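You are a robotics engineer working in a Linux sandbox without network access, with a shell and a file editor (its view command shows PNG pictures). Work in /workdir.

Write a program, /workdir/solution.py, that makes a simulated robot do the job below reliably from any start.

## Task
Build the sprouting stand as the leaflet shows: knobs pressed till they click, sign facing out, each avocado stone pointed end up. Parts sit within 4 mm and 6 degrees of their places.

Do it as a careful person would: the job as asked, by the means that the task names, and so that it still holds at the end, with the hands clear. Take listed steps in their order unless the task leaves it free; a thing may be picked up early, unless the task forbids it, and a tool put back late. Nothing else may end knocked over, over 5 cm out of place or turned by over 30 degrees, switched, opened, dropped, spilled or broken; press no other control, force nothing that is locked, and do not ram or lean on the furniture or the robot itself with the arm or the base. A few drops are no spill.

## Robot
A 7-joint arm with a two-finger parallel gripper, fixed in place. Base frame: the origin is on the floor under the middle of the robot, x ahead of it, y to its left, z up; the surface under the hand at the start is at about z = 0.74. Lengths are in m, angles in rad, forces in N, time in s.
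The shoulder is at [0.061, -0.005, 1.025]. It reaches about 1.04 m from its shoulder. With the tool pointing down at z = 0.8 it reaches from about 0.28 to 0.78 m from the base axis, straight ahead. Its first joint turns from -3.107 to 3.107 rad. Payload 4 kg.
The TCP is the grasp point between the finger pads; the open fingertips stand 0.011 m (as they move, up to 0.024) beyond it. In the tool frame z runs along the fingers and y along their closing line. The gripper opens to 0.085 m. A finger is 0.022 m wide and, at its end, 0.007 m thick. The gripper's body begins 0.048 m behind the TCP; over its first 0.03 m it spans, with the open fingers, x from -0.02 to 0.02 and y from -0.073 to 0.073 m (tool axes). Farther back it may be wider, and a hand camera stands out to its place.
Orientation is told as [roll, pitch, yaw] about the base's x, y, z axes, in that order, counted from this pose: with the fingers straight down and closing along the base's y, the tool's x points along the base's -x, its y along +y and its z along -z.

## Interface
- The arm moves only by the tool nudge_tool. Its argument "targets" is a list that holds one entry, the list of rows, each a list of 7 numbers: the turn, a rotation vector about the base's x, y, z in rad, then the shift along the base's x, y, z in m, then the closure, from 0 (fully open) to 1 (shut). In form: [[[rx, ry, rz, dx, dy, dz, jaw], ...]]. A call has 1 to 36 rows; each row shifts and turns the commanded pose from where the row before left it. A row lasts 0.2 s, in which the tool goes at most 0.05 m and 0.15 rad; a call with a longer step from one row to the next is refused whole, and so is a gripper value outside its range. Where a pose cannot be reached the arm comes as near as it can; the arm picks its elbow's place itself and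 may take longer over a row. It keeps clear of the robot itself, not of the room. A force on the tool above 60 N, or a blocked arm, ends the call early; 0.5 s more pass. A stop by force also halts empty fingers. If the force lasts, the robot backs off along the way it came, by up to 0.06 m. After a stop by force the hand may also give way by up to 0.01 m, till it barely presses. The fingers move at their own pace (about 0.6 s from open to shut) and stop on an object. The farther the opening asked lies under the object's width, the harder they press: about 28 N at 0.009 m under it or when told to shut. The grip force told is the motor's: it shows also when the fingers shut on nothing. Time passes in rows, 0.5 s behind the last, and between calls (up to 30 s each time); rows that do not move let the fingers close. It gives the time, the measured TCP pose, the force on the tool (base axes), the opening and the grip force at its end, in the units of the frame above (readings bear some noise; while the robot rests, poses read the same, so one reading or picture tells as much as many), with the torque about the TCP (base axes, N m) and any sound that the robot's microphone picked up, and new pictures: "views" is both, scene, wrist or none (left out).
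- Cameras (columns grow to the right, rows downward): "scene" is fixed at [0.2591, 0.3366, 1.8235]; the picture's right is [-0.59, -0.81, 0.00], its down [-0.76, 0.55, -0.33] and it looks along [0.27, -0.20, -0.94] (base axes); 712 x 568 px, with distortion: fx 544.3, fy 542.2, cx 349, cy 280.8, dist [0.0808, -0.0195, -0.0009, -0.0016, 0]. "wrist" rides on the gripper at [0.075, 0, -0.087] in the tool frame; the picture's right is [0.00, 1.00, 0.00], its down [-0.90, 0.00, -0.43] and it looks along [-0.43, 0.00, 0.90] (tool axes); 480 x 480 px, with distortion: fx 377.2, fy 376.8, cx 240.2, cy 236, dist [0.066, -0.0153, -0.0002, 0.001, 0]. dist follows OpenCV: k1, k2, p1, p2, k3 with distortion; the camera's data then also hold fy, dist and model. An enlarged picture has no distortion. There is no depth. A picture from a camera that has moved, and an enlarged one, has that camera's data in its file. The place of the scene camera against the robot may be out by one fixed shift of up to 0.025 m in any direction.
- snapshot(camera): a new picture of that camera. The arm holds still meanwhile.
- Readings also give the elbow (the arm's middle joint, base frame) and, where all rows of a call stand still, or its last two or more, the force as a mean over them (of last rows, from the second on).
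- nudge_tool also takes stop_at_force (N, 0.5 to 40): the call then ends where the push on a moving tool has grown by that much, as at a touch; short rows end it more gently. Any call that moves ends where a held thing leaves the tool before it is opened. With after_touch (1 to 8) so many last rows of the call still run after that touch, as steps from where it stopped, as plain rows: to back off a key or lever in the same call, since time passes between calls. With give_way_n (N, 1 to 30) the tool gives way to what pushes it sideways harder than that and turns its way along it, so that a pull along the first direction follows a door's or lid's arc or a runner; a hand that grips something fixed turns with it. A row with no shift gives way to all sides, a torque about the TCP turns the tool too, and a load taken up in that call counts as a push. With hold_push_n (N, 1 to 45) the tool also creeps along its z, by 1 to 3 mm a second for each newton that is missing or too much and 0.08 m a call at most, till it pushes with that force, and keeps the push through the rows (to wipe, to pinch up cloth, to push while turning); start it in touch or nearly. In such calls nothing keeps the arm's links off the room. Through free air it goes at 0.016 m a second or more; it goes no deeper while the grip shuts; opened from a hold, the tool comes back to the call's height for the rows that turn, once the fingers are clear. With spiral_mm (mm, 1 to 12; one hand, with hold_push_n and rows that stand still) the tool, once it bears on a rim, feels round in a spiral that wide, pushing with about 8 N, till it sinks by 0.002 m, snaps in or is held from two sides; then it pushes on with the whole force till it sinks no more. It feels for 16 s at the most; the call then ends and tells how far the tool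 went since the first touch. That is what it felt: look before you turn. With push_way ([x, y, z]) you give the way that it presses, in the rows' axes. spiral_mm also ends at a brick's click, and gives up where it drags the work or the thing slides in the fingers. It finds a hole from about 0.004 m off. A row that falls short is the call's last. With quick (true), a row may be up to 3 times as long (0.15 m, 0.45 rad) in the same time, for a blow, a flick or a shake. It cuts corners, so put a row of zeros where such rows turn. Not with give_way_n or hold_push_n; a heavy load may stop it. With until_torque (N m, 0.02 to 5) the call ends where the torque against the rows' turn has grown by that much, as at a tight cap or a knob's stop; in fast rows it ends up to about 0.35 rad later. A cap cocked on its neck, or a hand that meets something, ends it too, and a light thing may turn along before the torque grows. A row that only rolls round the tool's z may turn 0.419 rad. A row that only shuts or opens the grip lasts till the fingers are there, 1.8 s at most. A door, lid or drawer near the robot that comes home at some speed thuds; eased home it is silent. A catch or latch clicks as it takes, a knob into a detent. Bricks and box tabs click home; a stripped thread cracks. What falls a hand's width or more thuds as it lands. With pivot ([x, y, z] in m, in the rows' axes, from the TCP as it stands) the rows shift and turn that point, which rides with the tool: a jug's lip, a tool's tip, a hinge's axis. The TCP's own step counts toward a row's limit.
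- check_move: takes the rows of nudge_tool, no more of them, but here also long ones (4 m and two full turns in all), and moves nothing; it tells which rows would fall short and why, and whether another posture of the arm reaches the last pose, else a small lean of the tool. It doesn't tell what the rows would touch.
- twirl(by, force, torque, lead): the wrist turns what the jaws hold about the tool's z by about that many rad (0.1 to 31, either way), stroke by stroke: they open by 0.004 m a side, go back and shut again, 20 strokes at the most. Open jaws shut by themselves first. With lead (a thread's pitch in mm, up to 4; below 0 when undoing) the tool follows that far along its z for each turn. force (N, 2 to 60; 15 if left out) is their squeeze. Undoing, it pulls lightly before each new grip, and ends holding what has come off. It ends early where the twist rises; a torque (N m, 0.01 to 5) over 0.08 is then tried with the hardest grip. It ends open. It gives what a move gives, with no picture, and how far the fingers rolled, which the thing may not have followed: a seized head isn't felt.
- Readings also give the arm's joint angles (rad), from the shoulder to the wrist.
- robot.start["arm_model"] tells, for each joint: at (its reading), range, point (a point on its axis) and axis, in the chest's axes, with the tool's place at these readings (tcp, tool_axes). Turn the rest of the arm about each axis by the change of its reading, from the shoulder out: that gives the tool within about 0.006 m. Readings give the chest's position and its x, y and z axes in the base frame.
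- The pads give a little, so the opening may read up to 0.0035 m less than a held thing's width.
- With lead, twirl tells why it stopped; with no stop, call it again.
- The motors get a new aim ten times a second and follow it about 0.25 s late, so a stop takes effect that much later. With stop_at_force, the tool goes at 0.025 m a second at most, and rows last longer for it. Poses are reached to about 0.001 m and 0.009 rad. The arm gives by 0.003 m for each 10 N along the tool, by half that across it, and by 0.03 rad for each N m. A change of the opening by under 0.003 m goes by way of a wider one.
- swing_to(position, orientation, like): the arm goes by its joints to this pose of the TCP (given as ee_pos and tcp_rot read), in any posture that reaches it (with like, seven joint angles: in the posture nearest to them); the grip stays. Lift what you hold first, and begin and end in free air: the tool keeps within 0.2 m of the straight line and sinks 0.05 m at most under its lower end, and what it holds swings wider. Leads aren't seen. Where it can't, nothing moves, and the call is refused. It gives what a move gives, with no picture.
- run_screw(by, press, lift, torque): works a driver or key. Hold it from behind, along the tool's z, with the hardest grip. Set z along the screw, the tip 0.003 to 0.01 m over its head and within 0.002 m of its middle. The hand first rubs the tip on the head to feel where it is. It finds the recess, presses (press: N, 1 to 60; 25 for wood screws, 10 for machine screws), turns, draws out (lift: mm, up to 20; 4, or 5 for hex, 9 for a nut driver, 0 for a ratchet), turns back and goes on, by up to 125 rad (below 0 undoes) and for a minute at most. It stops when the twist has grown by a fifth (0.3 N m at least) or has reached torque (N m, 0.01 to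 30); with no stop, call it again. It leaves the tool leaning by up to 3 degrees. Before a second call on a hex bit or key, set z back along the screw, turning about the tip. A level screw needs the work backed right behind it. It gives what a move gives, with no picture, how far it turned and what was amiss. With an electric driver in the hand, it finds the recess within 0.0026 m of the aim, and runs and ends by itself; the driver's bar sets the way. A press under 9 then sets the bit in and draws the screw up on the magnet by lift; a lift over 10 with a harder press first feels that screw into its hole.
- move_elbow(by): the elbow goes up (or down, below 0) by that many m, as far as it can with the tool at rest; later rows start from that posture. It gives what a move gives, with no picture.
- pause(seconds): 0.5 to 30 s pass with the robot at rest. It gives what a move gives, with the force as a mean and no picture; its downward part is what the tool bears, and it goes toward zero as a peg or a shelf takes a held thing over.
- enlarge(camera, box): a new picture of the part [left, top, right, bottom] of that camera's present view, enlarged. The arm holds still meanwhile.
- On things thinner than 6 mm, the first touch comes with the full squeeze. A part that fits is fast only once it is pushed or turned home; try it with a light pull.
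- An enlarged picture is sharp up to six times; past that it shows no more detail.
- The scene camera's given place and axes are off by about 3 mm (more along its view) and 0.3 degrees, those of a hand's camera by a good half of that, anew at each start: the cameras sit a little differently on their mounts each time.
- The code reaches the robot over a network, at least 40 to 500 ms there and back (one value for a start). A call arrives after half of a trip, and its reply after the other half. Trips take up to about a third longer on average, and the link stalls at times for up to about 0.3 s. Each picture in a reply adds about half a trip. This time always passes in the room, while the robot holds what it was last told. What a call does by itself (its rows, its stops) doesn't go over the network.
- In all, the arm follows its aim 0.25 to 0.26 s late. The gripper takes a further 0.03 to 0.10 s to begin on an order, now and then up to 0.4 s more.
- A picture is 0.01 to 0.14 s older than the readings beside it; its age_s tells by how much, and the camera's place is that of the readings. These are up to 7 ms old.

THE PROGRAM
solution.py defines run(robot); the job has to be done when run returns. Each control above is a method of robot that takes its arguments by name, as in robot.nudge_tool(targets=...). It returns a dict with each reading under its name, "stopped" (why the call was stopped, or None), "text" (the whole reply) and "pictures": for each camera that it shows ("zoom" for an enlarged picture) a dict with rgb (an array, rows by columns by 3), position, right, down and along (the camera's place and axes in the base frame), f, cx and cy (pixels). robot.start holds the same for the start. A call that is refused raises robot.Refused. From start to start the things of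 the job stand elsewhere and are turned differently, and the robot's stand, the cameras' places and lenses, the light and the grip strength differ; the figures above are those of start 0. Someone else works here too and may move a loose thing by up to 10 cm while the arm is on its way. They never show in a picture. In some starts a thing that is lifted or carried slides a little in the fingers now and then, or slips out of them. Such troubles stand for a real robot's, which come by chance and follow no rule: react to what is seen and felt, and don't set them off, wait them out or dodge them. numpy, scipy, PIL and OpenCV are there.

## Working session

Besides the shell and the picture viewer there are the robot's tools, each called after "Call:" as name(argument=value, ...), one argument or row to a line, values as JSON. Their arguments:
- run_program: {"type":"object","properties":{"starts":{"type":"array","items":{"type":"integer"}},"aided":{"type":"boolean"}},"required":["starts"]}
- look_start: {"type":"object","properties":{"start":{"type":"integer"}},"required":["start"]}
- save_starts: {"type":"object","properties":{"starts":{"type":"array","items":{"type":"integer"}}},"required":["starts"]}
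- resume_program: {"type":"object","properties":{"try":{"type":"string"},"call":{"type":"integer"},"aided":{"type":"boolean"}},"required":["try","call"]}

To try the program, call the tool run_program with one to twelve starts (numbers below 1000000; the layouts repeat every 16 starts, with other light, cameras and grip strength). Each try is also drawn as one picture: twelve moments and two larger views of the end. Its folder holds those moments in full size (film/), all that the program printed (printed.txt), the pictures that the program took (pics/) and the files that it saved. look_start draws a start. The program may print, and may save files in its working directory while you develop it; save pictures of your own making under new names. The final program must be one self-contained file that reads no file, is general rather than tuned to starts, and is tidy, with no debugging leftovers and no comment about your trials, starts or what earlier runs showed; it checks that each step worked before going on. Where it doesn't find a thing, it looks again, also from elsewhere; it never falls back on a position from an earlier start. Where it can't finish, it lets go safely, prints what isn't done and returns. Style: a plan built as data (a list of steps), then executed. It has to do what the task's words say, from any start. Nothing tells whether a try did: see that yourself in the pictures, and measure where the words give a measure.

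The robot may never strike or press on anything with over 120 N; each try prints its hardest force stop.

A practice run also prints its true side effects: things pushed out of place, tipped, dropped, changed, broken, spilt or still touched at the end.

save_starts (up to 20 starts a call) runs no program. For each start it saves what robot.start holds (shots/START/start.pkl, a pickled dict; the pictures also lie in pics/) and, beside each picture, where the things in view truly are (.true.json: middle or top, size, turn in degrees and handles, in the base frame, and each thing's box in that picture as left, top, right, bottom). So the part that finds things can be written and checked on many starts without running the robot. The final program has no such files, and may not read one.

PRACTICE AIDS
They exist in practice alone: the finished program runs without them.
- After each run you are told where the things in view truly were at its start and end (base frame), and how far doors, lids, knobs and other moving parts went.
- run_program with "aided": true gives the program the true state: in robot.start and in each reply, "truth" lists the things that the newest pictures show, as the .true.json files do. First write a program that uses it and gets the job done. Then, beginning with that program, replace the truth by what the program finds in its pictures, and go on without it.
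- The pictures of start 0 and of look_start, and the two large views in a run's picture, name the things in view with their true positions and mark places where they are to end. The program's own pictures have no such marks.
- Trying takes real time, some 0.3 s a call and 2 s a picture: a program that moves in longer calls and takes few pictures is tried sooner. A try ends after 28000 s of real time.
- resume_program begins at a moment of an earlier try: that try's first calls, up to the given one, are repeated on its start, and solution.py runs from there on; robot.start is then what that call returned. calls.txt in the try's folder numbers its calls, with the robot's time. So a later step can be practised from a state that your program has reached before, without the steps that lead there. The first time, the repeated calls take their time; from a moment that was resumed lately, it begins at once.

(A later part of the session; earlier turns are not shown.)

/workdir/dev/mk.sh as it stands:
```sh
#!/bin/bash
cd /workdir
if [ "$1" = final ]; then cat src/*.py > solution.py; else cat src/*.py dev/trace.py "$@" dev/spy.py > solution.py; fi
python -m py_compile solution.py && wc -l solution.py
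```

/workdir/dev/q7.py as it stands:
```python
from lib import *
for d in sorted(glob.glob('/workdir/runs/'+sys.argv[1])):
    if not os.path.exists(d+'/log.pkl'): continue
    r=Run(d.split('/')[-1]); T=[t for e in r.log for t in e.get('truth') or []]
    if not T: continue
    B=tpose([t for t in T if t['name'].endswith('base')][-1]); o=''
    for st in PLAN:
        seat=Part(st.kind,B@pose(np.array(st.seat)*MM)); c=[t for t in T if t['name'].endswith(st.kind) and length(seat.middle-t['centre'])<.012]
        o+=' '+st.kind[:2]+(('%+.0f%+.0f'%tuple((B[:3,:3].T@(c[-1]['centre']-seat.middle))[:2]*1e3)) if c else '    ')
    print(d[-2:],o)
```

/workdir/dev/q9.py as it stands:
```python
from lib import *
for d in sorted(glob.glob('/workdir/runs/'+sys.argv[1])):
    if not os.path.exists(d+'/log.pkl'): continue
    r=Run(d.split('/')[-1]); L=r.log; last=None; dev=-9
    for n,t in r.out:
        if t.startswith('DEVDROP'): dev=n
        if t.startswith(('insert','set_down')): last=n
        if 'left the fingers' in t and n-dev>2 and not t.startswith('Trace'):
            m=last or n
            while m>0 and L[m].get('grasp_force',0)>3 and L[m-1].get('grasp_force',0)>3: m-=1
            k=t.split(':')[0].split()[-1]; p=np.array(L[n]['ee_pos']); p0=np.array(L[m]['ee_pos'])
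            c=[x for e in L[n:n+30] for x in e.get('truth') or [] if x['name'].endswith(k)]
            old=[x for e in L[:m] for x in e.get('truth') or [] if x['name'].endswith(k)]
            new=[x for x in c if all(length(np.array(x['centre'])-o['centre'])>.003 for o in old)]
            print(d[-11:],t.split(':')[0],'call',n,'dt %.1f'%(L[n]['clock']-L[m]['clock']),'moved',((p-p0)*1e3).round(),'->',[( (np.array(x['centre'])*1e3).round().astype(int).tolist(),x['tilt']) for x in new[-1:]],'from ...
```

```bash
cd /workdir; cat dev/trace.py dev/spy.py dev/rep.sh; ls runs | tail -30
```

```text
# ---- dev tracing
import time as _t, copy as _copy
NOTES=[]
np.set_printoptions(precision=1,suppress=True,linewidth=170)
def _short(x):
    if isinstance(x,Part): return f"{x.kind}({x.middle[0]*1e3:.1f},{x.middle[1]*1e3:.1f},{x.middle[2]*1e3:.1f} y{heading(x.place)/DEG:.1f} t{angle_between(x.axis,UP)/DEG:.1f})"
    if isinstance(x,Step): return x.name
    if isinstance(x,Move): return f"Move({x.cost:.1f} {_short(x.part)} w{x.grip.width} lean{np.arctan2(x.hold[2,0],-x.hold[2,2])/DEG:.0f}{f'r{x.grip.roll}x{x.grip.x}' if x.grip.roll or x.grip.x else ''})" if x.part else 'None'
    if isinstance(x,View): return f"v{x.n}"
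    if isinstance(x,(list,tuple)): return '['+' '.join(_short(y) for y in x[:3])+('..' if len(x)>3 else '')+']'
    if isinstance(x,np.ndarray): return str(x[:3,3]*1e3) if x.shape==(4,4) else '#'
    if isinstance(x,float): return f'{x:.2f}'
    return str(x)[:20]
def _wrap(owner,name,after=False,state=False):
    f=getattr(owner,name) if not isinstance(owner,dict) else owner[name]
    def g(*a,**k):
        args=a if isinstance(owner,dict) else a[1:]
        txt=' '.join(_short(x) for x in args); t0=_t.process_time()
        if state: NOTES.append((name,len(SPY.log)-1,_state(a[0]),txt))
        if not after: print(name,txt)
        r=f(*a,**k)
        if after: print(' ',name,txt,'->',_short(r),' '.join(_short(x) for x in args[:1] if isinstance(x,Part) and _short(x) not in txt),f'{_t.process_time()-t0:.1f}s')
        return r
    if isinstance(owner,dict): owner[name]=g
    else: setattr(owner,name,g)
def _state(o):
    w=o.world; e=getattr(o,'eyes',o); ld=e.pilot.load
    return dict(parts=[(p.kind,p.place.copy(),PLAN.index(p.step) if p.step else None) for p in w.parts],mount=e.camera.mount.copy(),grey=e.camera.grey,table=w.table,area=w.area,load=ld and (ld.kind,ld.place.copy()))
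_snap=Eyes.snap
def _snap2(s):
    v=_snap(s); v.n=len(SPY.log)-1; return v
Eyes.snap=_snap2
for _n in ('work_on','pick_up','insert','set_down','press','look_over_stand','free_hand'): _wrap(Builder,_n,state=True)
for _n in ('inspect','aim_at'): _wrap(Builder,_n,True,True)
for _n in ('survey','examine','review','find_all'): _wrap(Eyes,_n,state=True)
for _n in ('relocate','read_sign'): _wrap(Eyes,_n,True,True)
_ml=Eyes.measure_load
def _ml2(s,v):
    if s.pilot.load is None: return []
    NOTES.append(('measure_load',len(SPY.log)-1,_state(s),''))
    b=Part(s.pilot.load.kind,v.tool@s.pilot.load.place); _depth[0]+=1; r=_ml(s,v); _depth[0]-=1
    print('  load',_short(r[0]),'shift',v.tool[:3,:3].T@(r[0].middle-b.middle)*1e3,'turn',v.tool[:3,:3].T@turn_of(r[0].place@inverse(b.place))/DEG,'support %.2f'%_b(r[0],[v])); return r
Eyes.measure_load=_ml2
_b=support; _depth=[0]
def support(p,v,o=(),unseen=0.0,riders=()):
    r=_b(p,v,o,unseen,riders)
    if not _depth[0]: print('   support',_short(p),_short(float(r)))
    return r
_s=search
def search(kind,views,table,others,tier,area):
    _depth[0]+=1; t0=_t.process_time()
    try: r=_s(kind,views,table,others,tier,area)
    finally: _depth[0]-=1
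    print('   search',kind,tier,' '.join(f'{s:.2f}@{p.middle[0]*1e3:.0f},{p.middle[1]*1e3:.0f},{p.middle[2]*1e3:.0f}t{angle_between(p.axis,UP)/DEG:.0f}' for s,p in r[:5]),f'{_t.process_time()-t0:.1f}s'); return r


# ================================================================ development harness
cv2.setNumThreads(1)
import pickle as _pickle, sys as _sys, io as _io, time as _time, traceback as _tb
class _Spy:
    def __init__(s, robot, hide):
        s.r = robot; s.hide = hide; s.Refused = robot.Refused; s.log = []; s.out = []
        s.start = s.keep('start', {}, robot.start)
    def keep(s, name, kw, r):
        e = {k: v for k, v in r.items() if k not in ('pictures', 'text')}
        e['call'] = name; e['kw'] = kw; e['cpu'] = _time.process_time()
        e['pictures'] = {k: {a: b for a, b in v.items() if a != 'rgb'} for k, v in (r.get('pictures') or {}).items()}
        e['text'] = '\n'.join(l for l in r['text'].split('\n') if not l.startswith('truth'))
        s.log.append(e); s.truth = r.get('truth')
        return {k: v for k, v in r.items() if not (s.hide and k == 'truth')}
    def __getattr__(s, name):
        def f(**kw):
            if _time.process_time() > globals().get('BUDGET', 1500): raise RuntimeError('dev budget used up')
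            try: r = getattr(s.r, name)(**kw)
            except s.Refused as e:
                s.log.append(dict(call=name, kw=kw, refused=str(e), pictures={})); raise
            return s.keep(name, kw, r)
        return f
_inner = run
def run(robot):
    global print, SPY
    spy = SPY = _Spy(robot, globals().get('HIDE', True))
    import builtins
    def print(*a, **k):
        b = _io.StringIO(); builtins.print(*a, file=b, **k); spy.out.append((len(spy.log) - 1, b.getvalue()))
    try: _inner(spy)
    except Exception: print(_tb.format_exc())
    finally:
        _pickle.dump(dict(log=spy.log, out=spy.out, notes=globals().get('NOTES')), open('log.pkl', 'wb'))
        open('out.txt', 'w').write(''.join(f'[{n}] {t}' for n, t in spy.out))
        import resource; builtins.print((spy.out[-1][1][-200:].strip() if spy.out else ''),resource.getrusage(0).ru_maxrss//1024,'MB')
#!/bin/bash
cd /workdir
for d in runs/$1_start*; do echo == $d; grep -E "^\[[0-9]+\] ([a-z ]+: |Giving|Traceback|set_down|press)" $d/out.txt | cut -c1-150; done
cd dev; export OMP_NUM_THREADS=1 OPENBLAS_NUM_THREADS=1; timeout 200 python q7.py "$1*"; timeout 200 python q9.py "$1*"
024_start66
024_start67
024_start68
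024_start69
024_start70
024_start71
025_start72
025_start73
025_start74
025_start75
025_start76
025_start77
025_start78
025_start79
025_start80
025_start81
025_start82
025_start83
026_start73
026_start75
026_start77
026_start81
026_start84
026_start85
026_start86
026_start87
026_start88
026_start89
026_start90
026_start91
```

```bash
cd /workdir; dev/mk.sh; cp solution.py dev/solution_027.py; df -h /workdir | tail -1; free -m
```

```text
2063 solution.py
/dev/vda        252G  1.9G   80G   3% /
               total        used        free      shared  buff/cache   available
Mem:            3984         265        3776          13         132        3719
Swap:              0           0           0
```

Call:
run_program(
  starts=[87,92,93,94,95,96,97,98,99,100,101,102],
  aided=true,
)

```text
start 87: the program ran to its end; ended at 857 s after 441 calls; force stops 0; side effects: none; picture: runs/027_start87/film.png
truly, at the start (base frame, m): slotted oak base middle [0.522, 0.295, 0.755], turned -91.0 degrees; end board middle [0.461, 0.606, 0.79], turned -2.0 degrees; end board middle [0.511, 0.605, 0.79], turned -2.0 degrees; chalk sign middle [0.409, 0.608, 0.774], turned -92.0 degrees; holed deck middle [0.709, 0.355, 0.757], turned -92.0 degrees; clear beaker middle [0.366, 0.349, 0.786], turned 163.0 degrees; sprouting collar middle [0.591, -0.033, 0.75], turned -89.0 degrees; avocado stone middle [0.418, 0.479, 0.767], turned -88.0 degrees; clear beaker middle [0.706, 0.05, 0.786], turned -98.0 degrees; sprouting collar middle [0.58, 0.076, 0.75], turned -40.0 degrees; avocado stone middle [0.484, 0.482, 0.767], turned -88.0 degrees; clear beaker middle [0.843, -0.02, 0.786], turned 35.0 degrees; sprouting collar middle [0.462, 0.069, 0.75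], turned 4.0 degrees; avocado stone middle [0.656, 0.623, 0.763], turned -50.0 degrees; wooden knob middle [0.42, 0.149, 0.75], turned -6.0 degrees; wooden knob middle [0.376, 0.087, 0.75], turned -93.0 degrees
truly, at the end (base frame, m): slotted oak base middle [0.522, 0.295, 0.755], turned -91.0 degrees; end board middle [0.532, 0.415, 0.797], turned 88.0 degrees; end board middle [0.528, 0.175, 0.797], turned 89.0 degrees; chalk sign middle [0.481, 0.295, 0.781], turned -91.0 degrees; holed deck middle [0.53, 0.295, 0.826], turned 89.0 degrees; clear beaker middle [0.529, 0.225, 0.816], turned 55.0 degrees; sprouting collar middle [0.53, 0.297, 0.864], turned 36.0 degrees; avocado stone middle [0.53, 0.297, 0.881], turned -29.0 degrees; clear beaker middle [0.53, 0.296, 0.816], turned 37.0 degrees; sprouting collar middle [0.531, 0.367, 0.864], turned 161.0 degrees; avocado stone middle [0.531, 0.367, 0.881], turned -165.0 degrees; clear beaker middle [0.53, 0.367, 0.816], turned 109.0 degrees; sprouting collar middle [0.529, 0.224, 0.864], turned 104.0 degrees; avocado stone middle [0.529, 0.224, 0.881], turned -22.0 degrees; wooden knob middle [0.532, 0.415, 0.841], turned 113.0 degrees; wooden knob middle [0.528, 0.175, 0.841], turned -79.0 degrees
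The stand is built. 222 MB

start 92: the program ran to its end; ended at 794 s after 442 calls; force stops 0; side effects: none; picture: runs/027_start92/film.png
truly, at the start (base frame, m): slotted oak base middle [0.417, 0.181, 0.755], turned 14.0 degrees; end board middle [0.467, 0.554, 0.79], turned -18.0 degrees; end board middle [0.515, 0.539, 0.79], turned -18.0 degrees; chalk sign middle [0.418, 0.57, 0.774], turned -108.0 degrees; holed deck middle [0.689, 0.303, 0.757], turned -104.0 degrees; clear beaker middle [0.54, -0.061, 0.786], turned 66.0 degrees; sprouting collar middle [0.717, -0.124, 0.75], turned -64.0 degrees; avocado stone middle [0.452, 0.423, 0.767], turned -88.0 degrees; clear beaker middle [0.524, 0.328, 0.786], turned 137.0 degrees; sprouting collar middle [0.671, -0.034, 0.75], turned -100.0 degrees; avocado stone middle [0.518, 0.425, 0.767], turned -88.0 degrees; clear beaker middle [0.522, 0.034, 0.786], turned 61.0 degrees; sprouting collar middle [0.867, -0.069, 0.75], turned 126.0 degrees; avocado stone middle [0.627, 0.576, 0.763], turned 70.0 degrees; wooden knob middle [0.399, -0.027, 0.75], turned -35.0 degrees; wooden knob middle [0.441, 0.04, 0.75], turned -95.0 degrees
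truly, at the end (base frame, m): slotted oak base middle [0.363, 0.197, 0.755], turned 14.0 degrees; end board middle [0.477, 0.234, 0.797], turned -166.0 degrees; chalk sign middle [0.372, 0.157, 0.781], turned 14.0 degrees; holed deck middle [0.36, 0.205, 0.826], turned -166.0 degrees; clear beaker middle [0.361, 0.204, 0.816], turned -144.0 degrees; sprouting collar middle [0.362, 0.204, 0.864], turned -4.0 degrees; avocado stone middle [0.291, 0.187, 0.881], turned -149.0 degrees; clear beaker middle [0.29, 0.186, 0.816], turned -118.0 degrees; sprouting collar middle [0.291, 0.187, 0.864], turned -13.0 degrees; avocado stone middle [0.362, 0.204, 0.881], turned -133.0 degrees; clear beaker middle [0.429, 0.223, 0.816], turned -165.0 degrees; sprouting collar middle [0.43, 0.223, 0.864], turned 95.0 degrees; avocado stone middle [0.43, 0.223, 0.881], turned 129.0 degrees; wooden knob middle [0.477, 0.234, 0.841], turned -126.0 degrees; wooden knob middle [0.245, 0.175, 0.841], turned -81.0 degrees; stone rack middle [0.518, 0.425, 0.746], turned -88.0 degrees
The stand is built. 221 MB

start 93: the program ran to its end; ended at 807 s after 411 calls; force stops 0; side effects: none; picture: runs/027_start93/film.png
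truly, at the start (base frame, m): slotted oak base middle [0.48, 0.119, 0.755], turned -33.0 degrees; end board middle [0.56, 0.486, 0.79], turned -22.0 degrees; end board middle [0.606, 0.467, 0.79], turned -22.0 degrees; chalk sign middle [0.512, 0.506, 0.774], turned -112.0 degrees; holed deck middle [0.7, 0.12, 0.758], turned -90.0 degrees; clear beaker middle [0.38, -0.147, 0.786], turned -75.0 degrees; sprouting collar middle [0.552, -0.061, 0.75], turned -84.0 degrees; avocado stone middle [0.434, 0.357, 0.767], turned -85.0 degrees; clear beaker middle [0.636, -0.076, 0.786], turned 68.0 degrees; sprouting collar middle [0.682, -0.205, 0.75], turned 126.0 degrees; avocado stone middle [0.499, 0.362, 0.767], turned -85.0 degrees; clear beaker middle [0.716, -0.107, 0.786], turned -90.0 degrees; sprouting collar middle [0.775, -0.194, 0.75], turned 37.0 degrees; avocado stone middle [0.665, 0.304, 0.763], turned 152.0 degrees; wooden knob middle [0.477, -0.154, 0.75], turned 108.0 degrees; wooden knob middle [0.603, -0.146, 0.75], turned 35.0 degrees
truly, at the end (base frame, m): slotted oak base middle [0.48, 0.119, 0.755], turned -33.0 degrees; end board middle [0.384, 0.19, 0.797], turned 147.0 degrees; chalk sign middle [0.458, 0.084, 0.781], turned -33.0 degrees; holed deck middle [0.485, 0.126, 0.826], turned 147.0 degrees; clear beaker middle [0.426, 0.165, 0.816], turned -18.0 degrees; sprouting collar middle [0.427, 0.166, 0.864], turned 54.0 degrees; avocado stone middle [0.427, 0.166, 0.881], turned -59.0 degrees; clear beaker middle [0.484, 0.126, 0.816], turned -114.0 degrees; sprouting collar middle [0.484, 0.127, 0.864], turned 34.0 degrees; avocado stone middle [0.545, 0.086, 0.881], turned -118.0 degrees; clear beaker middle [0.545, 0.086,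 0.816], turned -80.0 degrees; sprouting collar middle [0.545, 0.086, 0.864], turned 3.0 degrees; avocado stone middle [0.484, 0.127, 0.881], turned -150.0 degrees; wooden knob middle [0.586, 0.06, 0.841], turned 75.0 degrees; wooden knob middle [0.385, 0.19, 0.841], turned -147.0 degrees; deck rest middle [0.699, 0.12, 0.747], turned -90.0 degrees
The stand is built. 217 MB

start 94: the program ran to its end; ended at 999 s after 491 calls; force stops 0; side effects: none; picture: runs/027_start94/film.png
truly, at the start (base frame, m): slotted oak base middle [0.55, 0.225, 0.755], turned -90.0 degrees; end board middle [0.554, 0.568, 0.79], turned -3.0 degrees; end board middle [0.604, 0.565, 0.79], turned -3.0 degrees; chalk sign middle [0.502, 0.571, 0.774], turned -93.0 degrees; holed deck middle [0.682, 0.226, 0.758], turned -92.0 degrees; clear beaker middle [0.775, -0.091, 0.786], turned -104.0 degrees; sprouting collar middle [0.397, 0.219, 0.75], turned -79.0 degrees; avocado stone middle [0.423, 0.408, 0.763], turned -17.0 degrees; clear beaker middle [0.409, 0.07, 0.786], turned 137.0 degrees; sprouting collar middle [0.729, 0.025, 0.75], turned -57.0 degrees; avocado stone middle [0.57, 0.426, 0.767], turned -101.0 degrees; clear beaker middle [0.394, -0.03, 0.786], turned -113.0 degrees; sprouting collar middle [0.584, -0.036, 0.75], turned 15.0 degrees; avocado stone middle [0.682, 0.517, 0.763], turned 133.0 degrees; wooden knob middle [0.405, 0.336, 0.75], turned -126.0 degrees; wooden knob middle [0.691, -0.135, 0.75], turned -93.0 degrees
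truly, at the end (base frame, m): slotted oak base middle [0.55, 0.225, 0.755], turned -90.0 degrees; end board middle [0.558, 0.345, 0.797], turned 90.0 degrees; end board middle [0.558, 0.105, 0.797], turned 90.0 degrees; chalk sign middle [0.509, 0.226, 0.781], turned -90.0 degrees; holed deck middle [0.558, 0.225, 0.826], turned 90.0 degrees; clear beaker middle [0.558, 0.153, 0.816], turned 16.0 degrees; sprouting collar middle [0.557, 0.153, 0.864], turned -4.0 degrees; avocado stone middle [0.558, 0.225, 0.881], turned 133.0 degrees; clear beaker middle [0.558, 0.225, 0.816], turned 16.0 degrees; sprouting collar middle [0.558, 0.225, 0.864], turned 137.0 degrees; avocado stone middle [0.558, 0.296, 0.881], turned -146.0 degrees; clear beaker middle [0.558, 0.296, 0.816], turned 143.0 degrees; sprouting collar middle [0.558, 0.297, 0.864], turned -135.0 degrees; avocado stone middle [0.557, 0.153, 0.881], turned 148.0 degrees; wooden knob middle [0.558, 0.345, 0.841], turned 84.0 degrees; wooden knob middle [0.558, 0.105, 0.841], turned -171.0 degrees
The stand is built. 219 MB

start 95: the program ran to its end; ended at 784 s after 435 calls; force stops 0; side effects: none; picture: runs/027_start95/film.png
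truly, at the start (base frame, m): slotted oak base middle [0.571, 0.227, 0.755], turned -89.0 degrees; end board middle [0.53, 0.542, 0.79], turned 5.0 degrees; end board middle [0.58, 0.546, 0.79], turned 5.0 degrees; chalk sign middle [0.478, 0.538, 0.774], turned -85.0 degrees; holed deck middle [0.685, 0.225, 0.758], turned -90.0 degrees; clear beaker middle [0.324, -0.036, 0.786], turned 89.0 degrees; sprouting collar middle [0.519, -0.032, 0.75], turned 109.0 degrees; avocado stone middle [0.41, 0.375, 0.763], turned 153.0 degrees; clear beaker middle [0.656, 0.018, 0.786], turned 145.0 degrees; sprouting collar middle [0.408, 0.209, 0.75], turned -174.0 degrees; avocado stone middle [0.637, 0.422, 0.767], turned -82.0 degrees; clear beaker middle [0.669, -0.061, 0.786], turned 179.0 degrees; sprouting collar middle [0.738, -0.074, 0.75], turned -79.0 degrees; avocado stone middle [0.778, 0.561, 0.763], turned -179.0 degrees; wooden knob middle [0.459, 0.082, 0.75], turned -152.0 degrees; wooden knob middle [0.482, 0.166, 0.75], turned 72.0 degrees
truly, at the end (base frame, m): slotted oak base middle [0.571, 0.227, 0.755], turned -89.0 degrees; end board middle [0.577, 0.347, 0.797], turned 91.0 degrees; end board middle [0.582, 0.107, 0.797], turned 91.0 degrees; chalk sign middle [0.531, 0.226, 0.781], turned -89.0 degrees; holed deck middle [0.58, 0.228, 0.826], turned 91.0 degrees; clear beaker middle [0.581, 0.156, 0.816], turned 131.0 degrees; sprouting collar middle [0.579, 0.299, 0.864], turned -40.0 degrees; avocado stone middle [0.58, 0.229, 0.881], turned -160.0 degrees; clear beaker middle [0.581, 0.228, 0.816], turned -78.0 degrees; sprouting collar middle [0.581, 0.157, 0.864], turned -82.0 degrees; avocado stone middle [0.579, 0.299, 0.881],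 turned -171.0 degrees; clear beaker middle [0.578, 0.299, 0.816], turned -13.0 degrees; sprouting collar middle [0.581, 0.229, 0.864], turned 133.0 degrees; avocado stone middle [0.581, 0.157, 0.881], turned 77.0 degrees; wooden knob middle [0.582, 0.107, 0.841], turned -89.0 degrees; wooden knob middle [0.577, 0.347, 0.841], turned 119.0 degrees
The stand is built. 220 MB

start 96: the program ran to its end; ended at 706 s after 418 calls; force stops 0; side effects: none; picture: runs/027_start96/film.png
truly, at the start (base frame, m): slotted oak base middle [0.396, 0.079, 0.755], turned -1.0 degrees; end board middle [0.606, 0.478, 0.79], turned 0.0 degrees; end board middle [0.656, 0.478, 0.79], turned 0.0 degrees; chalk sign middle [0.554, 0.478, 0.774], turned -90.0 degrees; holed deck middle [0.611, 0.192, 0.751], turned -86.0 degrees; clear beaker middle [0.475, -0.039, 0.786], turned -83.0 degrees; sprouting collar middle [0.554, -0.099, 0.75], turned -90.0 degrees; avocado stone middle [0.5, 0.378, 0.767], turned -92.0 degrees; clear beaker middle [0.571, -0.029, 0.786], turned -94.0 degrees; sprouting collar middle [0.651, -0.145, 0.75], turned -63.0 degrees; avocado stone middle [0.566, 0.376, 0.767], turned -92.0 degrees; clear beaker middle [0.7, -0.039, 0.786], turned 88.0 degrees; sprouting collar middle [0.78, -0.144, 0.75], turned 32.0 degrees; avocado stone middle [0.715, 0.371, 0.763], turned -7.0 degrees; wooden knob middle [0.338, -0.044, 0.75], turned -61.0 degrees; wooden knob middle [0.478, 0.268, 0.75], turned -72.0 degrees
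truly, at the end (base frame, m): slotted oak base middle [0.396, 0.079, 0.755], turned -1.0 degrees; end board middle [0.276, 0.09, 0.797], turned 179.0 degrees; end board middle [0.516, 0.085, 0.797], turned 179.0 degrees; chalk sign middle [0.396, 0.038, 0.781], turned -1.0 degrees; holed deck middle [0.396, 0.088, 0.826], turned -1.0 degrees; clear beaker middle [0.468, 0.086, 0.816], turned -10.0 degrees; sprouting collar middle [0.324, 0.09, 0.864], turned -16.0 degrees; avocado stone middle [0.396, 0.088, 0.881], turned -93.0 degrees; clear beaker middle [0.395, 0.088, 0.816], turned -20.0 degrees; sprouting collar middle [0.396, 0.088, 0.864], turned -64.0 degrees; avocado stone middle [0.324, 0.09, 0.881], turned -93.0 degrees; clear beaker middle [0.324, 0.089, 0.816], turned 162.0 degrees; sprouting collar middle [0.468, 0.085, 0.864], turned 0.0 degrees; avocado stone middle [0.468, 0.085, 0.881], turned -83.0 degrees; wooden knob middle [0.516, 0.085, 0.841], turned 87.0 degrees; wooden knob middle [0.276, 0.09, 0.841], turned 32.0 degrees
The stand is built. 223 MB

start 97: the program ran to its end; ended at 727 s after 424 calls; force stops 0; side effects: none; picture: runs/027_start97/film.png
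truly, at the start (base frame, m): slotted oak base middle [0.467, 0.155, 0.755], turned -167.0 degrees; end board middle [0.608, 0.428, 0.79], turned -2.0 degrees; end board middle [0.658, 0.426, 0.79], turned -2.0 degrees; chalk sign middle [0.556, 0.429, 0.774], turned -92.0 degrees; holed deck middle [0.735, 0.127, 0.758], turned -89.0 degrees; clear beaker middle [0.384, -0.034, 0.786], turned 111.0 degrees; sprouting collar middle [0.592, -0.14, 0.75], turned -88.0 degrees; avocado stone middle [0.47, 0.306, 0.763], turned -53.0 degrees; clear beaker middle [0.598, -0.031, 0.786], turned -57.0 degrees; sprouting collar middle [0.741, -0.2, 0.75], turned -167.0 degrees; avocado stone middle [0.629, 0.321, 0.767], turned -86.0 degrees; clear beaker middle [0.702, -0.085, 0.786], turned 14.0 degrees; sprouting collar middle [0.884, -0.178, 0.75], turned -32.0 degrees; avocado stone middle [0.748, 0.392, 0.763], turned -84.0 degrees; wooden knob middle [0.508, -0.017, 0.75], turned 116.0 degrees; wooden knob middle [0.451, 0.013, 0.75], turned -99.0 degrees
truly, at the end (base frame, m): slotted oak base middle [0.467, 0.155, 0.755], turned -167.0 degrees; end board middle [0.586, 0.175, 0.797], turned 13.0 degrees; end board middle [0.352, 0.12, 0.797], turned -167.0 degrees; chalk sign middle [0.457, 0.195, 0.781], turned -167.0 degrees; holed deck middle [0.468, 0.148, 0.826], turned 13.0 degrees; clear beaker middle [0.398, 0.131, 0.816], turned -71.0 degrees; sprouting collar middle [0.469, 0.148, 0.864], turned 31.0 degrees; avocado stone middle [0.469, 0.149, 0.881], turned 5.0 degrees; clear beaker middle [0.468, 0.148, 0.816], turned 122.0 degrees; sprouting collar middle [0.538, 0.165, 0.864], turned -124.0 degrees; avocado stone middle [0.538, 0.165, 0.881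], turned 47.0 degrees; clear beaker middle [0.538, 0.165, 0.816], turned -168.0 degrees; sprouting collar middle [0.397, 0.131, 0.864], turned -64.0 degrees; avocado stone middle [0.397, 0.131, 0.881], turned -131.0 degrees; wooden knob middle [0.586, 0.175, 0.841], turned -111.0 degrees; wooden knob middle [0.352, 0.12, 0.841], turned -41.0 degrees
The stand is built. 223 MB

start 98: the program ran to its end; ended at 815 s after 403 calls; force stops 0; side effects: none; picture: runs/027_start98/film.png
truly, at the start (base frame, m): slotted oak base middle [0.553, 0.291, 0.755], turned -92.0 degrees; end board middle [0.459, 0.61, 0.79], turned -33.0 degrees; end board middle [0.501, 0.583, 0.79], turned -33.0 degrees; chalk sign middle [0.416, 0.639, 0.774], turned -123.0 degrees; holed deck middle [0.677, 0.287, 0.758], turned -95.0 degrees; clear beaker middle [0.329, 0.155, 0.786], turned 172.0 degrees; sprouting collar middle [0.405, 0.273, 0.75], turned -6.0 degrees; avocado stone middle [0.394, 0.46, 0.763], turned 6.0 degrees; clear beaker middle [0.708, 0.081, 0.786], turned -72.0 degrees; sprouting collar middle [0.604, 0.066, 0.75], turned -13.0 degrees; avocado stone middle [0.57, 0.48, 0.767], turned -90.0 degrees; clear beaker middle [0.437, 0.068, 0.786], turned 130.0 degrees; sprouting collar middle [0.598, -0.029, 0.75], turned 75.0 degrees; avocado stone middle [0.699, 0.597, 0.763], turned -2.0 degrees; wooden knob middle [0.42, 0.394, 0.75], turned -136.0 degrees; wooden knob middle [0.513, 0.07, 0.75], turned -174.0 degrees
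truly, at the end (base frame, m): slotted oak base middle [0.553, 0.291, 0.755], turned -92.0 degrees; end board middle [0.566, 0.411, 0.797], turned -92.0 degrees; end board middle [0.557, 0.171, 0.797], turned -92.0 degrees; chalk sign middle [0.513, 0.293, 0.781], turned -93.0 degrees; holed deck middle [0.561, 0.29, 0.826], turned -92.0 degrees; clear beaker middle [0.565, 0.363, 0.816], turned 20.0 degrees; sprouting collar middle [0.559, 0.22, 0.864], turned -172.0 degrees; avocado stone middle [0.559, 0.29, 0.881], turned -161.0 degrees; clear beaker middle [0.558, 0.219, 0.816], turned -179.0 degrees; sprouting collar middle [0.559, 0.29, 0.864], turned 119.0 degrees; avocado stone middle [0.565, 0.363, 0.881], turned 103.0 degrees; clear beaker middle [0.56, 0.289, 0.816], turned -126.0 degrees; sprouting collar middle [0.565, 0.363, 0.864], turned -77.0 degrees; avocado stone middle [0.559, 0.22, 0.881], turned 25.0 degrees; wooden knob middle [0.566, 0.411, 0.841], turned -78.0 degrees; wooden knob middle [0.557, 0.171, 0.841], turned -130.0 degrees
The stand is built. 219 MB

start 99: the program ran to its end; ended at 958 s after 475 calls; force stops 0; side effects: none; picture: runs/027_start99/film.png
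truly, at the start (base frame, m): slotted oak base middle [0.49, 0.185, 0.755], turned -135.0 degrees; end board middle [0.561, 0.52, 0.79], turned 1.0 degrees; end board middle [0.611, 0.521, 0.79], turned 1.0 degrees; chalk sign middle [0.509, 0.519, 0.774], turned -89.0 degrees; holed deck middle [0.701, 0.109, 0.758], turned -96.0 degrees; clear beaker middle [0.62, -0.098, 0.786], turned 153.0 degrees; sprouting collar middle [0.539, -0.064, 0.75], turned 157.0 degrees; avocado stone middle [0.33, 0.368, 0.763], turned 8.0 degrees; clear beaker middle [0.808, -0.187, 0.786], turned -37.0 degrees; sprouting collar middle [0.337, -0.023, 0.75], turned -2.0 degrees; avocado stone middle [0.639, 0.403, 0.767], turned -77.0 degrees; clear beaker middle [0.768, -0.069, 0.786], turned 87.0 degrees; sprouting collar middle [0.685, -0.172, 0.75], turned -88.0 degrees; avocado stone middle [0.693, 0.542, 0.763], turned -44.0 degrees; wooden knob middle [0.3, 0.095, 0.75], turned 98.0 degrees; wooden knob middle [0.431, -0.003, 0.75], turned 55.0 degrees
truly, at the end (base frame, m): slotted oak base middle [0.49, 0.185, 0.755], turned -135.0 degrees; end board middle [0.579, 0.265, 0.797], turned 45.0 degrees; end board middle [0.411, 0.095, 0.797], turned -135.0 degrees; chalk sign middle [0.46, 0.215, 0.781], turned -135.0 degrees; holed deck middle [0.494, 0.18, 0.826], turned -135.0 degrees; clear beaker middle [0.495, 0.18, 0.816], turned 54.0 degrees; sprouting collar middle [0.545, 0.231, 0.864], turned -37.0 degrees; avocado stone middle [0.496, 0.181, 0.881], turned 144.0 degrees; clear beaker middle [0.444, 0.129, 0.816], turned 98.0 degrees; sprouting collar middle [0.444, 0.129, 0.864], turned 44.0 degrees; avocado stone middle [0.545, 0.231, 0.881], turned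 -167.0 degrees; clear beaker middle [0.544, 0.231, 0.816], turned 87.0 degrees; sprouting collar middle [0.496, 0.181, 0.864], turned -132.0 degrees; avocado stone middle [0.444, 0.129, 0.881], turned -118.0 degrees; wooden knob middle [0.411, 0.095, 0.841], turned 177.0 degrees; wooden knob middle [0.579, 0.265, 0.841], turned -161.0 degrees
The stand is built. 215 MB

start 100: the program ran to its end; ended at 732 s after 379 calls; force stops 0; side effects: none; picture: runs/027_start100/film.png
truly, at the start (base frame, m): slotted oak base middle [0.415, 0.165, 0.755], turned -60.0 degrees; end board middle [0.558, 0.522, 0.79], turned 14.0 degrees; end board middle [0.607, 0.534, 0.79], turned 14.0 degrees; chalk sign middle [0.508, 0.51, 0.774], turned -76.0 degrees; holed deck middle [0.685, 0.175, 0.758], turned -90.0 degrees; clear beaker middle [0.533, -0.097, 0.786], turned 142.0 degrees; sprouting collar middle [0.9, -0.075, 0.75], turned 103.0 degrees; avocado stone middle [0.468, 0.38, 0.767], turned -93.0 degrees; clear beaker middle [0.619, -0.016, 0.786], turned -55.0 degrees; sprouting collar middle [0.715, -0.045, 0.75], turned 94.0 degrees; avocado stone middle [0.533, 0.376, 0.767], turned -93.0 degrees; clear beaker middle [0.74, -0.214, 0.786], turned 87.0 degrees; sprouting collar middle [0.578, 0.117, 0.75], turned 93.0 degrees; avocado stone middle [0.669, 0.387, 0.763], turned 46.0 degrees; wooden knob middle [0.319, -0.068, 0.75], turned -135.0 degrees; wooden knob middle [0.535, -0.017, 0.75], turned 5.0 degrees
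truly, at the end (base frame, m): slotted oak base middle [0.415, 0.165, 0.755], turned -60.0 degrees; end board middle [0.362, 0.273, 0.797], turned 120.0 degrees; end board middle [0.482, 0.065, 0.797], turned -60.0 degrees; chalk sign middle [0.38, 0.144, 0.781], turned -60.0 degrees; holed deck middle [0.422, 0.168, 0.826], turned 120.0 degrees; clear beaker middle [0.421, 0.168, 0.816], turned -53.0 degrees; sprouting collar middle [0.456, 0.106, 0.864], turned 43.0 degrees; avocado stone middle [0.421, 0.169, 0.881], turned 86.0 degrees; clear beaker middle [0.386, 0.229, 0.816], turned 125.0 degrees; sprouting collar middle [0.386, 0.23, 0.864], turned -26.0 degrees; avocado stone middle [0.386, 0.23, 0.881], turned -4.0 degrees; clear beaker middle [0.457, 0.106, 0.816], turned 56.0 degrees; sprouting collar middle [0.421, 0.169, 0.864], turned -57.0 degrees; avocado stone middle [0.457, 0.106, 0.881], turned 90.0 degrees; wooden knob middle [0.482, 0.065, 0.841], turned -75.0 degrees; wooden knob middle [0.362, 0.273, 0.841], turned 95.0 degrees
The stand is built. 223 MB

start 101: the program ran to its end; ended at 902 s after 519 calls; force stops 0; side effects: none; picture: runs/027_start101/film.png
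truly, at the start (base frame, m): slotted oak base middle [0.47, 0.233, 0.755], turned -165.0 degrees; end board middle [0.566, 0.536, 0.79], turned -21.0 degrees; end board middle [0.613, 0.518, 0.79], turned -21.0 degrees; chalk sign middle [0.518, 0.555, 0.774], turned -111.0 degrees; holed deck middle [0.695, 0.192, 0.758], turned -92.0 degrees; clear beaker middle [0.548, 0.008, 0.786], turned 66.0 degrees; sprouting collar middle [0.536, -0.081, 0.75], turned -12.0 degrees; avocado stone middle [0.482, 0.411, 0.767], turned -89.0 degrees; clear beaker middle [0.379, 0.062, 0.786], turned -3.0 degrees; sprouting collar middle [0.645, -0.03, 0.75], turned -24.0 degrees; avocado stone middle [0.548, 0.412, 0.767], turned -89.0 degrees; clear beaker middle [0.495, 0.077, 0.786], turned 95.0 degrees; sprouting collar middle [0.724, -0.149, 0.75], turned 114.0 degrees; avocado stone middle [0.708, 0.45, 0.763], turned -171.0 degrees; wooden knob middle [0.46, 0.005, 0.75], turned 89.0 degrees; wooden knob middle [0.381, -0.113, 0.75], turned -178.0 degrees
truly, at the end (base frame, m): slotted oak base middle [0.47, 0.233, 0.755], turned -165.0 degrees; end board middle [0.587, 0.257, 0.797], turned 15.0 degrees; chalk sign middle [0.459, 0.273, 0.781], turned -165.0 degrees; holed deck middle [0.471, 0.225, 0.826], turned 15.0 degrees; clear beaker middle [0.471, 0.225, 0.816], turned -114.0 degrees; sprouting collar middle [0.402, 0.205, 0.864], turned 122.0 degrees; avocado stone middle [0.402, 0.205, 0.881], turned -75.0 degrees; clear beaker middle [0.401, 0.205, 0.816], turned 162.0 degrees; sprouting collar middle [0.541, 0.244, 0.864], turned 96.0 degrees; avocado stone middle [0.472, 0.226, 0.881], turned -14.0 degrees; clear beaker middle [0.54, 0.244,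 0.816], turned -100.0 degrees; sprouting collar middle [0.472, 0.226, 0.864], turned -111.0 degrees; avocado stone middle [0.541, 0.244, 0.881], turned -147.0 degrees; wooden knob middle [0.587, 0.257, 0.841], turned 149.0 degrees; wooden knob middle [0.355, 0.195, 0.841], turned 122.0 degrees; stone rack middle [0.548, 0.412, 0.746], turned -89.0 degrees
The stand is built. 220 MB

start 102: the program ran to its end; ended at 805 s after 434 calls; force stops 0; side effects: none; picture: runs/027_start102/film.png
truly, at the start (base frame, m): slotted oak base middle [0.392, 0.225, 0.755], turned -171.0 degrees; end board middle [0.445, 0.52, 0.79], turned 25.0 degrees; end board middle [0.49, 0.541, 0.79], turned 25.0 degrees; chalk sign middle [0.398, 0.498, 0.774], turned -65.0 degrees; holed deck middle [0.685, 0.156, 0.758], turned -87.0 degrees; clear beaker middle [0.761, -0.199, 0.786], turned -164.0 degrees; sprouting collar middle [0.516, -0.097, 0.75], turned -163.0 degrees; avocado stone middle [0.489, 0.393, 0.767], turned -88.0 degrees; clear beaker middle [0.68, -0.172, 0.786], turned -171.0 degrees; sprouting collar middle [0.388, 0.096, 0.75], turned -104.0 degrees; avocado stone middle [0.555, 0.395, 0.767], turned -88.0 degrees; clear beaker middle [0.67, -0.07, 0.786], turned -101.0 degrees; sprouting collar middle [0.748, -0.109, 0.75], turned 0.0 degrees; avocado stone middle [0.706, 0.392, 0.763], turned -13.0 degrees; wooden knob middle [0.605, -0.002, 0.75], turned 179.0 degrees; wooden knob middle [0.569, 0.254, 0.75], turned -7.0 degrees
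truly, at the end (base frame, m): slotted oak base middle [0.392, 0.225, 0.755], turned -171.0 degrees; end board middle [0.512, 0.234, 0.797], turned 9.0 degrees; end board middle [0.275, 0.198, 0.797], turned 9.0 degrees; chalk sign middle [0.385, 0.265, 0.781], turned -171.0 degrees; holed deck middle [0.393, 0.217, 0.826], turned 9.0 degrees; clear beaker middle [0.321, 0.207, 0.816], turned 85.0 degrees; sprouting collar middle [0.465, 0.227, 0.864], turned -52.0 degrees; avocado stone middle [0.393, 0.217, 0.881], turned 70.0 degrees; clear beaker middle [0.393, 0.217, 0.816], turned -43.0 degrees; sprouting collar middle [0.322, 0.206, 0.864], turned -110.0 degrees; avocado stone middle [0.465, 0.227, 0.881], turned -94.0 degrees; clear beaker middle [0.465, 0.227, 0.816], turned 28.0 degrees; sprouting collar middle [0.393, 0.217, 0.864], turned 114.0 degrees; avocado stone middle [0.322, 0.206, 0.881], turned -49.0 degrees; wooden knob middle [0.512, 0.234, 0.841], turned -68.0 degrees; wooden knob middle [0.275, 0.198, 0.841], turned 17.0 degrees
The stand is built. 221 MB
```

```bash
cd /workdir; dev/rep.sh 027
```

```text
== runs/027_start100
== runs/027_start101
[310] middle stone: the part left the fingers
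[381] left stone: the part left the fingers
== runs/027_start102
[254] middle collar: the part left the fingers
== runs/027_start87
[196] middle beaker: the part left the fingers
== runs/027_start92
== runs/027_start93
== runs/027_start94
[71] left end board: the fingers did not get hold of the board
== runs/027_start95
[310] middle stone: it has worked loose in the fingers
[310] set_down [410.2 375.  740.4]
== runs/027_start96
== runs/027_start97
== runs/027_start98
== runs/027_start99
[121] deck: the part left the fingers
[184] left knob: it has worked loose in the fingers
[184] set_down [431.5  -3.4 740.5]
00  bo-0+0 bo+0+0 si+1+1 de+1-0 kn-0+0 kn+0+0 be+0-1 be+2-1 be+0-1 co-0-1 co+1-1 co-0-2 st-0-1 st+1-1 st+0-1
01  bo+1-1 bo+1-1 si+0-0 de+1-0 kn+1-1 kn+1-1 be+1-0 be+2-1 be+2+1 co-0-1 co+1-0 co+1+1 st-0-1 st+1-0 st+1+1
02  bo+0+2 bo-0+0 si+1+1 de+0+0 kn+0+2 kn-0+0 be+0+0 be-0+1 be+1-1 co+0+0 co-0+1 co+0-0 st+0+0 st-0+1 st+0-0
87  bo-0-0 bo-0+0 si+1+0 de-0-0 kn-0-0 kn-0+0 be-1-0 be-0-1 be-2+0 co-2-0 co-0-0 co-1+0 st-2-0 st-0-0 st-1+0
92  bo+0-1 bo-0+0 si-1+0 de-1+0 kn+0-1 kn-0+0 be-0-1 be-1-1 be-2+1 co+1-1 co-0-0 co-1+1 st+1-1 st-0-0 st-1+1
93  bo+1-1 bo+1+0 si+1+0 de+0+1 kn+2-0 kn+1+0 be-0+0 be+2+1 be+0-0 co-1+1 co+2+3 co+0-0 st-1+1 st+2+3 st+0-0
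94  bo+0+0 bo+0-0 si-1+0 de+0+0 kn+0+0 kn+0-0 be+0+0 be+1-0 be+0+0 co+0+0 co+0-0 co-0-1 st+0+0 st+1-0 st-0-1
95  bo+0+0 bo+0+1 si+0+1 de-1+1 kn+0+0 kn+0+1 be-1+2 be+0+0 be-1+1 co-2+2 co+0+1 co-2+1 st-2+1 st+0+1 st-2+1
96  bo-0+1 bo-0+0 si+1+0 de-0+1 kn-0+1 kn-0+0 be-1+1 be-0+1 be-0+0 co-0+1 co-0+2 co-0-1 st-0+1 st-0+2 st-0-1
97  bo-0-1 bo-0+0 si+1+0 de+1-1 kn-0-1 kn-0+0 be+1-1 be+1-2 be+1-0 co-0-1 co+1-2 co+2-0 st-1-2 st+1-2 st+2-0
98  bo-0+1 bo-0+0 si-1+1 de+1+0 kn-0+1 kn-0+0 be+2-1 be-0+1 be-0-0 co+1-2 co-0+1 co-1+0 st+1-2 st-0+1 st-1+0
99  bo+0-2 bo-0-0 si-0-1 de+1-2 kn+0-2 kn-0-0 be-0-1 be+1-2 be+0-1 co-1-1 co+1-2 co+0-1 st-1-1 st+1-2 st+0-1
27_start101 middle stone call 310 dt 29.9 moved [-56. 494.  47.] -> [([485, 410, 766], 38)] from [537. -82. 764.]
27_start101 left stone call 381 dt 3.9 moved [-100. -130.  143.] -> [([634, 366, 762], 31)] from [709. 451. 785.]
27_start102 middle collar call 254 dt 3.6 moved [-11. 112.  23.] -> [([505, -49, 750], 0)] from [516. -96. 765.]
027_start87 middle beaker call 196 dt 4.4 moved [114. -31. 111.] -> [([398, 265, 762], 90)] from [366. 348. 828.]
027_start99 deck call 121 dt 4.9 moved [-67.  13. 108.] -> [([653, 109, 754], 17)] from [700. 108. 767.]
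```

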